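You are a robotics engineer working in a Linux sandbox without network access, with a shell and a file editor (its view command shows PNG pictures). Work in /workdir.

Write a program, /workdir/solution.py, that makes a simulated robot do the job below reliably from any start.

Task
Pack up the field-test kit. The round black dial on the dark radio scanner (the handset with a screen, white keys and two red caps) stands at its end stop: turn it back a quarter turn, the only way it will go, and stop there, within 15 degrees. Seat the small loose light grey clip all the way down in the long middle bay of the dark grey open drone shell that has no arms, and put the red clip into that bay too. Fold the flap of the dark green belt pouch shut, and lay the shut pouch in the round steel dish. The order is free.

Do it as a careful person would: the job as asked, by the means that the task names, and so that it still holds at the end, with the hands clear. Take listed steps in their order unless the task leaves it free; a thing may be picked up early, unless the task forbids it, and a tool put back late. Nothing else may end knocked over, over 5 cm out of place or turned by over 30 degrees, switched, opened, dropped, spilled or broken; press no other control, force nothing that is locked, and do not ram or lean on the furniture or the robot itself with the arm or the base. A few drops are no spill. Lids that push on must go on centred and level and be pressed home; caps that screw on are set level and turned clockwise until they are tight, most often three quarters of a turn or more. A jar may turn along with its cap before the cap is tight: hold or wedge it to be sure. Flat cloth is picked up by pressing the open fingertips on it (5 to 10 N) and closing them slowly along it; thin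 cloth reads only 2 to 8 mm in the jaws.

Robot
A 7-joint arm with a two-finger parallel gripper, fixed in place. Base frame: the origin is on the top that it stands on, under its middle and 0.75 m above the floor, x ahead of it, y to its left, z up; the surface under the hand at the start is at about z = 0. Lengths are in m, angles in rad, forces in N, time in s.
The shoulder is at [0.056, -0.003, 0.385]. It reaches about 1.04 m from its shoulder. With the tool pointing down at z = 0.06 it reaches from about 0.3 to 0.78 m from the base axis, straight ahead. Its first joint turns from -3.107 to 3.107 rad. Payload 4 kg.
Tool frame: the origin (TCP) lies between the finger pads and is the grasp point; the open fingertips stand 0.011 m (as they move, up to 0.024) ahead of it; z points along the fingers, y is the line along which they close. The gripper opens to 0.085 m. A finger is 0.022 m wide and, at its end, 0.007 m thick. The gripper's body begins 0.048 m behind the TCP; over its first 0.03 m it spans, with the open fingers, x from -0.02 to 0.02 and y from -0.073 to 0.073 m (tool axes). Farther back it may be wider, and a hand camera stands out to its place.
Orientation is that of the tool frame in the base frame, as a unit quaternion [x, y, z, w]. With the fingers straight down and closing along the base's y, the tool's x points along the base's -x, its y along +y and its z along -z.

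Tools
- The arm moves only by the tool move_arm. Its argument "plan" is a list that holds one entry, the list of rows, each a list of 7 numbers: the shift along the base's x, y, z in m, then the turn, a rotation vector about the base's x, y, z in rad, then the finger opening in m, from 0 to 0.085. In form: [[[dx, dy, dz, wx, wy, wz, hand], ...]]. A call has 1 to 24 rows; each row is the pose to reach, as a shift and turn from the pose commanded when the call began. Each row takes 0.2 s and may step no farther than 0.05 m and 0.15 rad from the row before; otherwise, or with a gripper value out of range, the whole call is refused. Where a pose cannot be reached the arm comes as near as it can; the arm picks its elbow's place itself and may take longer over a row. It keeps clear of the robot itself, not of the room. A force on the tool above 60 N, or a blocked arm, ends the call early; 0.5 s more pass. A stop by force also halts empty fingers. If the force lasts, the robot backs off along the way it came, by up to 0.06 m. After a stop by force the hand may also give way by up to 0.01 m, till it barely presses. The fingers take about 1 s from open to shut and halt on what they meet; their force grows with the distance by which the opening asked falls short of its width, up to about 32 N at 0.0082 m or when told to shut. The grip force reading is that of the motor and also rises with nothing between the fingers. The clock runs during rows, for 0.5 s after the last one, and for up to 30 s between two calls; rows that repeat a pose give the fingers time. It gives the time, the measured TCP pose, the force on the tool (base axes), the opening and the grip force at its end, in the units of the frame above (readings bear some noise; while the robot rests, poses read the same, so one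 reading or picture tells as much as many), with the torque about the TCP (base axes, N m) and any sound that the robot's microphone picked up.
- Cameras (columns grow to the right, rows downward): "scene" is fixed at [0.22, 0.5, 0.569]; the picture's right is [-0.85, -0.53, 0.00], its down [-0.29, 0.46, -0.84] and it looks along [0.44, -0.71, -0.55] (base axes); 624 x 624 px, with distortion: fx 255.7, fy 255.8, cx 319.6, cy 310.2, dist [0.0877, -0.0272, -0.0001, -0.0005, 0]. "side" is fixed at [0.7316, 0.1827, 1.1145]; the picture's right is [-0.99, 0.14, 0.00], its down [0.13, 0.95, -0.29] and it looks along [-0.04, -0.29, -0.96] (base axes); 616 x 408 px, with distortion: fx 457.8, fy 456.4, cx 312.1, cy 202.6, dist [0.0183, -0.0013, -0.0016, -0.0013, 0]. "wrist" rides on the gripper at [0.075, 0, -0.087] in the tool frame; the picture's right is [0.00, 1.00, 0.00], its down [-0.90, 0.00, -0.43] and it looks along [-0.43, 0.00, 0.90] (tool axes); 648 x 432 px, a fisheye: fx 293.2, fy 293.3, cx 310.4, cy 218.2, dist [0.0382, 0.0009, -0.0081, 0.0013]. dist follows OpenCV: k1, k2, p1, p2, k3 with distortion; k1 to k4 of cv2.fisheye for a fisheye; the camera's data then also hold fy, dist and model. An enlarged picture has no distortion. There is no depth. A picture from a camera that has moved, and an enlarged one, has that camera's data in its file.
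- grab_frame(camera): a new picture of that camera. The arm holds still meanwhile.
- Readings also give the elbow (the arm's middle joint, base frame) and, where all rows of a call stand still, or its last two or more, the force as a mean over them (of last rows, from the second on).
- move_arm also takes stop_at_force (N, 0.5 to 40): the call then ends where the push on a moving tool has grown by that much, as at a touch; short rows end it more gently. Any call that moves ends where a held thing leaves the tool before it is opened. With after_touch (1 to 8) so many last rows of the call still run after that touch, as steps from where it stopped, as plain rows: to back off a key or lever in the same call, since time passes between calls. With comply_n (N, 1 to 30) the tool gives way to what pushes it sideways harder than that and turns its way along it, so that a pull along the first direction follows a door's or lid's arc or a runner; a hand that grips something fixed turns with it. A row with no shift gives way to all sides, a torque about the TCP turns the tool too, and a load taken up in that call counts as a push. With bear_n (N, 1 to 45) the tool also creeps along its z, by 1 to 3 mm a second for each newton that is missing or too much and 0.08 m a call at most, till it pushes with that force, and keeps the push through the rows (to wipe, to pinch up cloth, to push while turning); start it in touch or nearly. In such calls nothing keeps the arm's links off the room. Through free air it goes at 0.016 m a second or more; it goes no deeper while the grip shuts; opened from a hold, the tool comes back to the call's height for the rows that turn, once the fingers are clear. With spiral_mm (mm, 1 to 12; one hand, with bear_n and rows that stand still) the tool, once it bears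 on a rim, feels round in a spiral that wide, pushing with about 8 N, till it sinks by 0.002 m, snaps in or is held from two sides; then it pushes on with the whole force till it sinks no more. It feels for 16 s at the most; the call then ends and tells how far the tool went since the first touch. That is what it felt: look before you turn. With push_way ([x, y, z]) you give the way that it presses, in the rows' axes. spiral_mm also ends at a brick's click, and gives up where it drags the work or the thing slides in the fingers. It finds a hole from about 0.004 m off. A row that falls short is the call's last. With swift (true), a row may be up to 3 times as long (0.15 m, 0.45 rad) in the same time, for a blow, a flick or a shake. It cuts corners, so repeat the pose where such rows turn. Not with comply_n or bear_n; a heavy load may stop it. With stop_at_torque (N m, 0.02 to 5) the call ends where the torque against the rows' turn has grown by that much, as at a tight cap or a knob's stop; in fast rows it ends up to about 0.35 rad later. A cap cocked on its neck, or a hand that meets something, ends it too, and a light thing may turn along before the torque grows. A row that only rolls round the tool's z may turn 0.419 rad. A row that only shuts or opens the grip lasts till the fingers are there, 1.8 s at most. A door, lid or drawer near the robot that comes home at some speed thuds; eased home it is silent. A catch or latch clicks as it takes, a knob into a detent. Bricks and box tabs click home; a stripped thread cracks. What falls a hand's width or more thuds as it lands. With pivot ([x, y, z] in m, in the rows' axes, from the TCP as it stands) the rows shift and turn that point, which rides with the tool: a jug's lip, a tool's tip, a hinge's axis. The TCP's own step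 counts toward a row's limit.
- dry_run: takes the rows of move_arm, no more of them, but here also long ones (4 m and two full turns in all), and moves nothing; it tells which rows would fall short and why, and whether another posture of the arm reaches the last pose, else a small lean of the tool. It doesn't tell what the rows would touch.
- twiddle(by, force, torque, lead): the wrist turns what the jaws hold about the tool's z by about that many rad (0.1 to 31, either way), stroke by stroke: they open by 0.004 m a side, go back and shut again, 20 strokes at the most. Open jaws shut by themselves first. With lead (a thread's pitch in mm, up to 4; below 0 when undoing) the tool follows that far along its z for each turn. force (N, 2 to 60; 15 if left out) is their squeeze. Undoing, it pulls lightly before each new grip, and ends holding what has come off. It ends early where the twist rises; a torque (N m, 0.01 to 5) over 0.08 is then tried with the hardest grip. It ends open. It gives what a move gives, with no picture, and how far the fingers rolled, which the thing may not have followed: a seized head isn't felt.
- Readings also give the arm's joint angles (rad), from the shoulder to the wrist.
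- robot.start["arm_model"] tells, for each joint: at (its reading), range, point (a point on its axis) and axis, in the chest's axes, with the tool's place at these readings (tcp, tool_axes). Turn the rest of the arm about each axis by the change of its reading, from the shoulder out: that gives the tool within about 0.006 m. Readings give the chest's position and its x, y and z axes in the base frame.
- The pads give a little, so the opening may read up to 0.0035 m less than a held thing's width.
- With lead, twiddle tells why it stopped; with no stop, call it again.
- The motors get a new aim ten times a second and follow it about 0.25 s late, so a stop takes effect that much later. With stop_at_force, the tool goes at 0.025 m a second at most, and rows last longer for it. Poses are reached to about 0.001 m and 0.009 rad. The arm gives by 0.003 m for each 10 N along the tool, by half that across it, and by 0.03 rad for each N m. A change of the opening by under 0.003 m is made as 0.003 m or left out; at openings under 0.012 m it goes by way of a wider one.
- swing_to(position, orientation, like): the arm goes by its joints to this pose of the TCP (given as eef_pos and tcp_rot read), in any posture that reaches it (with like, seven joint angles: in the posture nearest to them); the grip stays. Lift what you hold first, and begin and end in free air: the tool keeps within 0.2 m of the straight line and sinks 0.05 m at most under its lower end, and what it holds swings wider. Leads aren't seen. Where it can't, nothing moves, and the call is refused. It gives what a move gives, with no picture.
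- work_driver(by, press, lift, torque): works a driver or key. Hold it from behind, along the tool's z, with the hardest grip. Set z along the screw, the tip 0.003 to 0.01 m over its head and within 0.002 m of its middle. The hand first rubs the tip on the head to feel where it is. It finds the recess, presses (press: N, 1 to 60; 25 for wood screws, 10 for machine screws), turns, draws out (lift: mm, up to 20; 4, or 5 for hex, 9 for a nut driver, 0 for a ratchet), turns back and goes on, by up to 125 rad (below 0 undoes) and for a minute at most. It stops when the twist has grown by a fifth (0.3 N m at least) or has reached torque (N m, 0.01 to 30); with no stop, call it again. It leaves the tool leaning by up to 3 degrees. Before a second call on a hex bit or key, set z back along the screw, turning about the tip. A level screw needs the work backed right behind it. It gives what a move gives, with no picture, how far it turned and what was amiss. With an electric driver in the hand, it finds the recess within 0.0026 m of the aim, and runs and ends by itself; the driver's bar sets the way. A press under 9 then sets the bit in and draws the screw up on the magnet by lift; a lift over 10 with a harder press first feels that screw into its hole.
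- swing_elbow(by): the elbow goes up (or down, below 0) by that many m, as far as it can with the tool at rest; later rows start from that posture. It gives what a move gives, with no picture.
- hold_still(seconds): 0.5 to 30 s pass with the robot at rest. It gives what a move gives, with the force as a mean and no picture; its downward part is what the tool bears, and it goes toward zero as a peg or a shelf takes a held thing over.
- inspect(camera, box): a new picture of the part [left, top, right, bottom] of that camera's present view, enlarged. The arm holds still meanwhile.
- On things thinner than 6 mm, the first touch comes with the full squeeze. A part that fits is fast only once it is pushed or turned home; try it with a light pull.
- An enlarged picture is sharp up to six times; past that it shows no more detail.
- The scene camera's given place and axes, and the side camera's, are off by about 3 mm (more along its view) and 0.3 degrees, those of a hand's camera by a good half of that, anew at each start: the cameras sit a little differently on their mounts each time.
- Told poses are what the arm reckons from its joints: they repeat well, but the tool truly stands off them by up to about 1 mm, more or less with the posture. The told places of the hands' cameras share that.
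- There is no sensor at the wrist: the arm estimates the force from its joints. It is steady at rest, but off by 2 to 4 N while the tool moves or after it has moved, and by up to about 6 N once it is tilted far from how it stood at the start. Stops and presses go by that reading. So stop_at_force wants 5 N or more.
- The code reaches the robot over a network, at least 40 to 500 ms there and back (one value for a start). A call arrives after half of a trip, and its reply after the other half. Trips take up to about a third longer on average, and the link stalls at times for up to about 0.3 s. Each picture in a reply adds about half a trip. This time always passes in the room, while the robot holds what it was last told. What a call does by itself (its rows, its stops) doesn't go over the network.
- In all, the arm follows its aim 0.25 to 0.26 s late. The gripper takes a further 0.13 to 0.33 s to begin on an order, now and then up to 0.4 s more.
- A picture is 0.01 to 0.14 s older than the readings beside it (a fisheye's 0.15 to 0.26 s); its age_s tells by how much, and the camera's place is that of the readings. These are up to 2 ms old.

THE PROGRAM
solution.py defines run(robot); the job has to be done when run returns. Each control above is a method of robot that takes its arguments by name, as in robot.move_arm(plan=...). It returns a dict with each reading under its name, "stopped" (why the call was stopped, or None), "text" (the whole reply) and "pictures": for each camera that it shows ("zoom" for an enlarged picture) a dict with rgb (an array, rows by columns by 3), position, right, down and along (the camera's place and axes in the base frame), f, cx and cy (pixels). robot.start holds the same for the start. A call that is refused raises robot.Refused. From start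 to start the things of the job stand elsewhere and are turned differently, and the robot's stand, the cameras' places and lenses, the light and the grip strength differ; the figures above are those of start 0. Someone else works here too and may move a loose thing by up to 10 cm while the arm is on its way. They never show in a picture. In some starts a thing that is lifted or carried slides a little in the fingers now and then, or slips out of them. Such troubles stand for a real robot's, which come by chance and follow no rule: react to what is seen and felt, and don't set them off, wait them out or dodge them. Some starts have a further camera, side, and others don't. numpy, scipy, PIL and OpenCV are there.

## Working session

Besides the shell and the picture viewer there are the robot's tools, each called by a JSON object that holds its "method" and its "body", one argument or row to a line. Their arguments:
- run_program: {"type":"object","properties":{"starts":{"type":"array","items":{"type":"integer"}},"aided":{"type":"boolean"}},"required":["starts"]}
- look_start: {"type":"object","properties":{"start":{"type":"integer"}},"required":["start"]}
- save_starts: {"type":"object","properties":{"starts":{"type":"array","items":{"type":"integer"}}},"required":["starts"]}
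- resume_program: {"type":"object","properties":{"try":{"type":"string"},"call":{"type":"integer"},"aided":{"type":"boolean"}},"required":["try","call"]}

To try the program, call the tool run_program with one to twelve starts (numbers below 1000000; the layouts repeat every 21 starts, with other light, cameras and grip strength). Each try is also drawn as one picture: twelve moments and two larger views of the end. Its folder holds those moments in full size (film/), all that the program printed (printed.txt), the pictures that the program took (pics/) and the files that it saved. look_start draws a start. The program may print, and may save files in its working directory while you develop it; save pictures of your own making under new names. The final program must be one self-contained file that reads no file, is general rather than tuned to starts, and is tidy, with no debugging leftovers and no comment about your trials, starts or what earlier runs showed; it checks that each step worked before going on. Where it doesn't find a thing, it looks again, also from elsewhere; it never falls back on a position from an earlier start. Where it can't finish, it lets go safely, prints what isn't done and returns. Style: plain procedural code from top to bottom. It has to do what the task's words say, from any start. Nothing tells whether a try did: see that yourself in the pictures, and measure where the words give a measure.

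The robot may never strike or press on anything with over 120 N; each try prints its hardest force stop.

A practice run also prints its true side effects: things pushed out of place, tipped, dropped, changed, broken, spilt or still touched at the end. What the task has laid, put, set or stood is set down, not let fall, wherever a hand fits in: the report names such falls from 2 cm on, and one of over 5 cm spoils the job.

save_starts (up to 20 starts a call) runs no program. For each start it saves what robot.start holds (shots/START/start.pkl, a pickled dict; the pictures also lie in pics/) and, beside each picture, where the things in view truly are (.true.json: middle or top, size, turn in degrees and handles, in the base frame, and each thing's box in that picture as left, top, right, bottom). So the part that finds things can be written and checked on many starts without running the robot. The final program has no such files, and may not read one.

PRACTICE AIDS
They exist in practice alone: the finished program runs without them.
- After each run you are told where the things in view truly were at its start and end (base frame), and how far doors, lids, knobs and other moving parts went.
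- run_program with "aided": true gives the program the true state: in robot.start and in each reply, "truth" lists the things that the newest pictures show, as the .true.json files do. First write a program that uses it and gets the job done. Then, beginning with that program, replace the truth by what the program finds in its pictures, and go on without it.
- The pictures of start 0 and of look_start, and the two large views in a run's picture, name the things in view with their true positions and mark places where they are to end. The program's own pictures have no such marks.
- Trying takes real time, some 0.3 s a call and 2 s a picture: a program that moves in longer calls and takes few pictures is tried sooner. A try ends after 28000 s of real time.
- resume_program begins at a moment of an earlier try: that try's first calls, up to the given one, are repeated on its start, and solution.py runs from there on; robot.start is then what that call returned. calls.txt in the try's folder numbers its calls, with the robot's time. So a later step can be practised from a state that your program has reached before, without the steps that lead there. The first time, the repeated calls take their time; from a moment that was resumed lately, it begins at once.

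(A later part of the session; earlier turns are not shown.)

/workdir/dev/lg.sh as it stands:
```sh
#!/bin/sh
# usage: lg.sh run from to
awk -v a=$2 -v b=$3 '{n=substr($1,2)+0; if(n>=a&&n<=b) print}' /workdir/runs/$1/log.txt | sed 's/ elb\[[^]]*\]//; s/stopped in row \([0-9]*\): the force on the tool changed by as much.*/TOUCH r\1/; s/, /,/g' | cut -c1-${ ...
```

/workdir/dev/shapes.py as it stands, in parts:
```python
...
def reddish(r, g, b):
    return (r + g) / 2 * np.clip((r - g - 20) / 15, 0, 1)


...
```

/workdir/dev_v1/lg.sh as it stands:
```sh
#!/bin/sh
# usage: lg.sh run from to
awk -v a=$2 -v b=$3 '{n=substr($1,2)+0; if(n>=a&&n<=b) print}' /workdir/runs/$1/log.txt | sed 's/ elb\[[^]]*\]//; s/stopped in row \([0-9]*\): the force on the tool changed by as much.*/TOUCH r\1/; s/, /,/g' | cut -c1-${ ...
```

```bash
cd /workdir; sed -i 's/    return (r + g) \/ 2 \* np.clip((r - g - 20) \/ 15, 0, 1)/    return (r + g) \/ 2 * np.clip((r - g - 10) \/ 50, 0, 1)/' dev/shapes.py; grep -n "left the\|slid\|slip" runs/01[3-6]*/log.txt runs/01[3-6]*/printed.txt | cut -c1-260; dev/lg.sh 013_start7 36 130 210 | grep -v "swing"
```

```text
runs/013_start7/log.txt:43:[48 149]  follow False p[1009.0, -67.2, 90.4] J[0.0, 1.5, 0.6, 0.5, -1.0, 0.3, 0.5] elb[0.48, 0.01, 0.4] w7.3 err [-0.6, 0.3, -1.2] F [-1.8, -2.1, 2.2] stopped in row 5: the held thing left the tool; the commanded pose is now the mea
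runs/014_start7/log.txt:41:[43 228]  follow False p[470.8, -154.6, 87.6] J[0.2, 1.1, 0.0, 1.8, -2.0, -1.0, 0.3] elb[0.42, 0.07, 0.58] w27.5 err [-0.2, -0.6, 0.0] F [1.3, 2.7, 1.1] stopped in row 6: the held thing left the tool; the commanded pose is now the me
[37 119] spot dish 0.015 [0.85,0.27,0.27] ([958.8,-98.9,0.0],0.0) truth [960.0,-99.0,21.0] y-142.0 t0 
[38 122]  fingers 0.058 58.3 0.1 [-1.9,-0.9,1.2]
[40 130]  follow True p[476.2,-128.9,101.7] J[0.3,1.1,0.0,1.8,-2.1,-1.0,0.3] w58.3 err [0.4,0.1,0.1] F [0.3,1.9,-0.1]  
[41 130] spot pouch 0.015 [0.81,0.46,0.4] ([473.8,-163.4,0.0],83.7) truth [474.0,-163.0,16.0] y84.0 t0 
[42 132]  follow True p[477.5,-128.8,66.4] J[0.3,1.1,0.0,1.8,-2.1,-1.0,0.3] w58.3 err [-0.1,-0.1,-0.2] F [-0.2,3.4,1.0]  
[43 135]  follow True p[477.7,-128.6,36.6] J[0.3,1.2,0.0,1.7,-2.1,-1.0,0.2] w58.3 err [0.1,0.1,0.0] F [1.8,2.2,0.4]  
[44 137]  fingers 0 43.6 21.4 [0.3,3.5,3.1]
[45 140]  follow True p[477.4,-128.8,91.7] J[0.2,1.1,0.0,1.8,-2.1,-1.0,0.3] w43.6 err [-0.2,-0.1,0.1] F [2.1,1.9,-1.8]  
[46 145]  follow True p[926.9,-95.3,90.8] J[-0.2,1.3,-0.3,1.1,-0.8,-0.2,1.0] w43.6 err [0.3,0.1,-0.8] F [0.4,-0.5,0.5]  
[47 145] spot dish 0.12 [0.67,0.41,0.33] ([1042.0,-69.8,0.0],0.0) truth [1042.0,-71.0,21.0] y-145.0 t0 
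[48 149]  follow False p[1009.0,-67.2,90.4] J[0.0,1.5,0.6,0.5,-1.0,0.3,0.5] w7.3 err [-0.6,0.3,-1.2] F [-1.8,-2.1,2.2] stopped in row 5: the held thing left the tool; the commanded pose is now the measured one 
[49 151]  fingers 0.056 55.7 0.1 [0.2,-2.0,1.3]
[50 153]  follow True p[989.0,-65.4,149.3] J[0.1,1.3,0.4,0.7,-1.0,0.3,0.7] w55.7 err [-0.1,0.4,-1.1] F [-1.2,-0.5,1.7]  
[51 154]  fingers 0.085 85.1 0.0 [-0.3,-1.5,0.6]
[53 159] spot pouch 0.015 [0.25,0.22,0.24] None truth [1028.0,-79.0,44.0] y172.0 t17 
[54 159] spot pouch 0.12 [0.51,0.46,0.49] ([1044.6,-83.4,0.0],179.6) truth [1028.0,-79.0,44.0] y172.0 t17 
[56 162] spot pouch 0.015 [0.39,0.38,0.46] None truth [1028.0,-79.0,44.0] y172.0 t17 
[56 162] flap shut True 93.0
[58 166] spot grey clip 0.015 [0.9,0.6,0.41] ([502.4,-55.0,0.0],-147.7) truth [504.0,-56.0,10.0] y-101.0 t0 
[60 177]  follow True p[502.4,-55.0,84.8] J[-0.1,0.8,0.0,1.9,-0.0,0.5,-2.4] w85.1 err [0.0,-0.0,0.4] F [-0.6,2.0,1.0]  
[61 177] spot grey clip 0.015 [0.89,0.6,0.44] ([503.0,-54.9,0.0],-147.9) truth [504.0,-56.0,10.0] y-101.0 t0 
[62 180]  fingers 0.026 26.0 0.0 [-1.8,1.2,0.6]
[63 181]  follow True p[502.9,-55.0,62.3] J[-0.1,0.9,0.0,1.9,-0.0,0.4,-2.4] w26.0 err [-0.1,-0.1,-0.1] F [1.8,1.5,1.9]  
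[64 183]  follow True p[502.9,-54.8,34.0] J[-0.1,0.9,-0.0,1.9,0.0,0.4,-2.5] w26.0 err [-0.1,0.1,-0.4] F [0.2,0.6,0.8]  
[65 185]  fingers 0 17.2 21.9 [-0.2,0.6,1.5]
[66 187]  follow True p[503.3,-54.6,79.2] J[-0.1,0.8,-0.0,1.9,0.0,0.4,-2.5] w17.2 err [0.3,0.3,-0.2] F [0.0,0.7,0.0]  
[67 190]  follow True p[587.1,-72.7,79.6] J[-0.1,1.1,-0.3,1.2,0.6,1.2,-1.1] w17.2 err [-0.0,-0.4,-0.5] F [-1.0,2.5,0.9]  
[68 190] spot drone shell 0.015 [0.71,0.35,0.35] ([597.8,-61.2,0.0],-130.9) truth [597.0,-63.0,2.0] y-131.0 t 
[69 192]  follow True p[587.0,-71.9,75.4] J[-0.1,1.1,-0.3,1.2,0.6,1.2,-1.1] w17.2 err [-0.5,0.3,0.3] F [0.9,3.3,0.7]  
[70 196]  follow False p[588.1,-71.8,36.9] J[-0.1,1.2,-0.3,1.2,0.6,1.1,-1.1] w17.2 err [0.6,0.4,2.1] F [0.0,1.1,0.5] TOUCH r14
[71 198]  fingers 0.0205 20.5 0.0 [0.3,1.1,-0.1]
[72 201]  follow True p[597.2,-60.5,74.4] J[-0.1,1.1,-0.3,1.2,0.6,1.2,-1.1] w20.5 err [-0.8,-0.1,0.5] F [-0.5,1.4,-0.7]  
[73 202]  follow True p[597.3,-60.6,150.3] J[-0.1,1.0,-0.3,1.2,0.5,1.3,-1.0] w20.5 err [-0.7,-0.2,0.3] F [-0.7,3.4,0.4]  
[74 205]  fingers 0.085 85.1 0.0 [-0.1,3.7,0.3]
[76 209] spot grey clip 0.015 [0.94,0.63,0.67] ([582.9,-77.7,2.7],-42.7) truth [584.0,-77.0,12.0] y5.0 t0 
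[78 212] spot red clip 0.015 [0.88,0.34,0.27] ([459.3,116.6,0.0],58.3) truth [460.0,118.0,11.0] y29.0 t0 
[80 217]  follow True p[465.2,130.5,87.9] J[0.3,0.8,0.0,1.9,-0.0,0.4,0.7] w85.1 err [0.4,0.2,-0.6] F [-0.6,1.4,1.3]  
[81 217] spot red clip 0.015 [0.86,0.38,0.38] ([459.5,116.5,0.0],58.3) truth [460.0,118.0,11.0] y29.0 t0 
[82 220]  fingers 0.02 20.0 0.0 [-0.6,0.9,1.3]
[83 221]  follow True p[465.1,130.3,66.6] J[0.3,0.8,0.0,1.9,-0.0,0.4,0.7] w20.5 err [0.1,0.2,0.1] F [-2.1,0.7,1.6]  
[84 223]  follow True p[465.2,130.2,38.3] J[0.3,0.9,0.0,1.9,-0.0,0.3,0.7] w20.0 err [0.2,0.1,-0.2] F [0.5,1.6,2.6]  
[85 225]  fingers 0 8.8 21.6 [0.6,1.2,2.4]
[86 227]  follow True p[464.5,129.9,83.7] J[0.3,0.8,-0.0,1.9,-0.0,0.4,0.7] w8.8 err [-0.5,-0.2,0.2] F [0.9,1.0,0.0]  
[87 233]  follow True p[589.4,-73.8,82.9] J[0.3,1.1,0.8,1.6,-0.9,0.9,-1.5] w8.8 err [-0.2,-0.9,-0.6] F [0.2,1.1,1.2]  
[88 233] spot drone shell 0.015 [0.75,0.32,0.32] ([597.3,-61.1,0.0],-130.8) truth [597.0,-63.0,2.0] y-131.0 t 
[89 235]  follow True p[588.8,-72.7,78.5] J[0.3,1.1,0.8,1.6,-0.9,0.9,-1.5] w8.8 err [-0.3,0.1,0.0] F [-0.1,1.5,2.1]  
[90 238]  follow False p[589.4,-72.4,59.0] J[0.3,1.1,0.8,1.6,-0.9,0.9,-1.5] w8.8 err [0.3,0.4,5.0] F [-0.4,0.4,0.4] TOUCH r9
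[91 240]  fingers 0.013 12.8 0.1 [-0.6,0.4,-0.6]
[92 241]  follow True p[589.0,-72.7,88.8] J[0.3,1.0,0.8,1.6,-0.9,0.9,-1.5] w12.8 err [-0.4,-0.3,-0.2] F [0.6,2.2,-0.5]  
[93 243]  follow True p[588.8,-72.5,150.1] J[0.3,0.9,0.9,1.5,-0.8,1.0,-1.5] w12.8 err [-0.6,-0.1,0.1] F [-0.5,0.6,1.4]  
[94 245]  fingers 0.085 85.1 0.0 [-0.5,0.6,1.3]
[96 250] spot red clip 0.015 [0.45,0.38,0.39] None truth [601.0,-61.0,14.0] y137.0 t90 
[97 250] spot red clip 0.12 [0.53,0.53,0.39] None truth [601.0,-61.0,14.0] y137.0 t90 
[99 254] spot red clip 0.015 [0.54,0.44,0.31] None truth [601.0,-61.0,14.0] y137.0 t90 
[100 254] spot red clip 0.12 [0.48,0.54,0.6] ([632.9,-67.6,0.0],65.0) truth [601.0,-61.0,14.0] y137.0 t90 
[102 257] spot red clip 0.015 [0.26,0.26,0.35] None truth [601.0,-61.0,14.0] y137.0 t90 
[104 265]  follow True p[636.6,-53.6,89.0] J[-0.1,1.0,0.0,1.3,-0.1,0.8,-1.9] w85.1 err [-0.2,-0.2,0.5] F [-0.6,1.2,1.4]  
[105 265] spot red clip 0.015 [0.35,0.3,0.32] None truth [601.0,-61.0,14.0] y137.0 t90 
[106 268]  follow True p[636.8,-53.4,149.8] J[-0.1,0.9,0.0,1.3,-0.0,0.9,-1.9] w85.1 err [0.0,0.0,-0.2] F [-2.3,0.3,0.1]  
[107 269]  fingers 0.085 85.1 0.1 [-1.7,0.3,1.2]
[109 275] spot red clip 0.015 [0.36,0.26,0.3] None truth [601.0,-61.0,14.0] y137.0 t90 
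[110 275] spot red clip 0.12 [0.54,0.56,0.56] ([627.6,-46.3,0.0],139.0) truth [601.0,-61.0,14.0] y137.0 t90 
[112 278] spot red clip 0.015 [0.33,0.35,0.42] None truth [601.0,-61.0,14.0] y137.0 t90 
[114 283]  follow True p[615.8,-38.8,88.9] J[-0.1,1.0,0.0,1.4,-0.0,0.8,-0.6] w85.1 err [0.8,-0.2,0.4] F [0.0,0.9,-0.6]  
[115 283] spot red clip 0.015 [0.32,0.31,0.32] None truth [601.0,-61.0,14.0] y137.0 t90 
[116 285]  follow True p[614.8,-38.5,149.6] J[-0.1,0.8,0.0,1.4,-0.0,0.9,-0.6] w85.1 err [-0.2,0.1,-0.4] F [-1.1,-0.5,1.4]  
[117 286]  fingers 0.085 85.1 0.1 [-0.7,0.4,2.4]
[119 289] spot red clip 0.015 [0.36,0.35,0.33] None truth [601.0,-61.0,14.0] y137.0 t90 
[120 289] spot red clip 0.12 [0.55,0.53,0.38] ([586.9,-77.0,0.0],42.2) truth [601.0,-61.0,14.0] y137.0 t90 
[122 292] spot red clip 0.015 [0.42,0.36,0.25] None truth [601.0,-61.0,14.0] y137.0 t90 
[124 296] spot scanner 0.015 [0.87,0.33,0.41] ([756.3,-236.8,0.0],-136.7) truth [757.0,-238.0,13.0] y-136.0 t0 
[125 296] spot dial 0.006 [0.97,0.43,0.39] ([795.3,-234.3,0.0],-6.3) truth [797.0,-235.0,34.0] y t 180.0
[126 299]  fingers 0.032 32.3 0.1 [-3.4,0.5,0.3]
[128 303]  follow True p[794.7,-233.4,90.8] J[-0.3,1.3,0.0,0.7,0.1,0.9,-0.5] w32.3 err [0.1,0.3,-0.0] F [-0.7,0.7,2.6]  
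[129 303] spot dial 0.006 [0.89,0.38,0.35] ([795.8,-234.2,0.0],-6.3) truth [797.0,-235.0,34.0] y t 180.0
[130 305]  follow True p[795.2,-233.3,76.3] J[-0.3,1.3,0.0,0.7,0.1,0.9,-0.5] w32.3 err [0.1,0.3,0.5] F [-0.9,0.7,1.5]  
```

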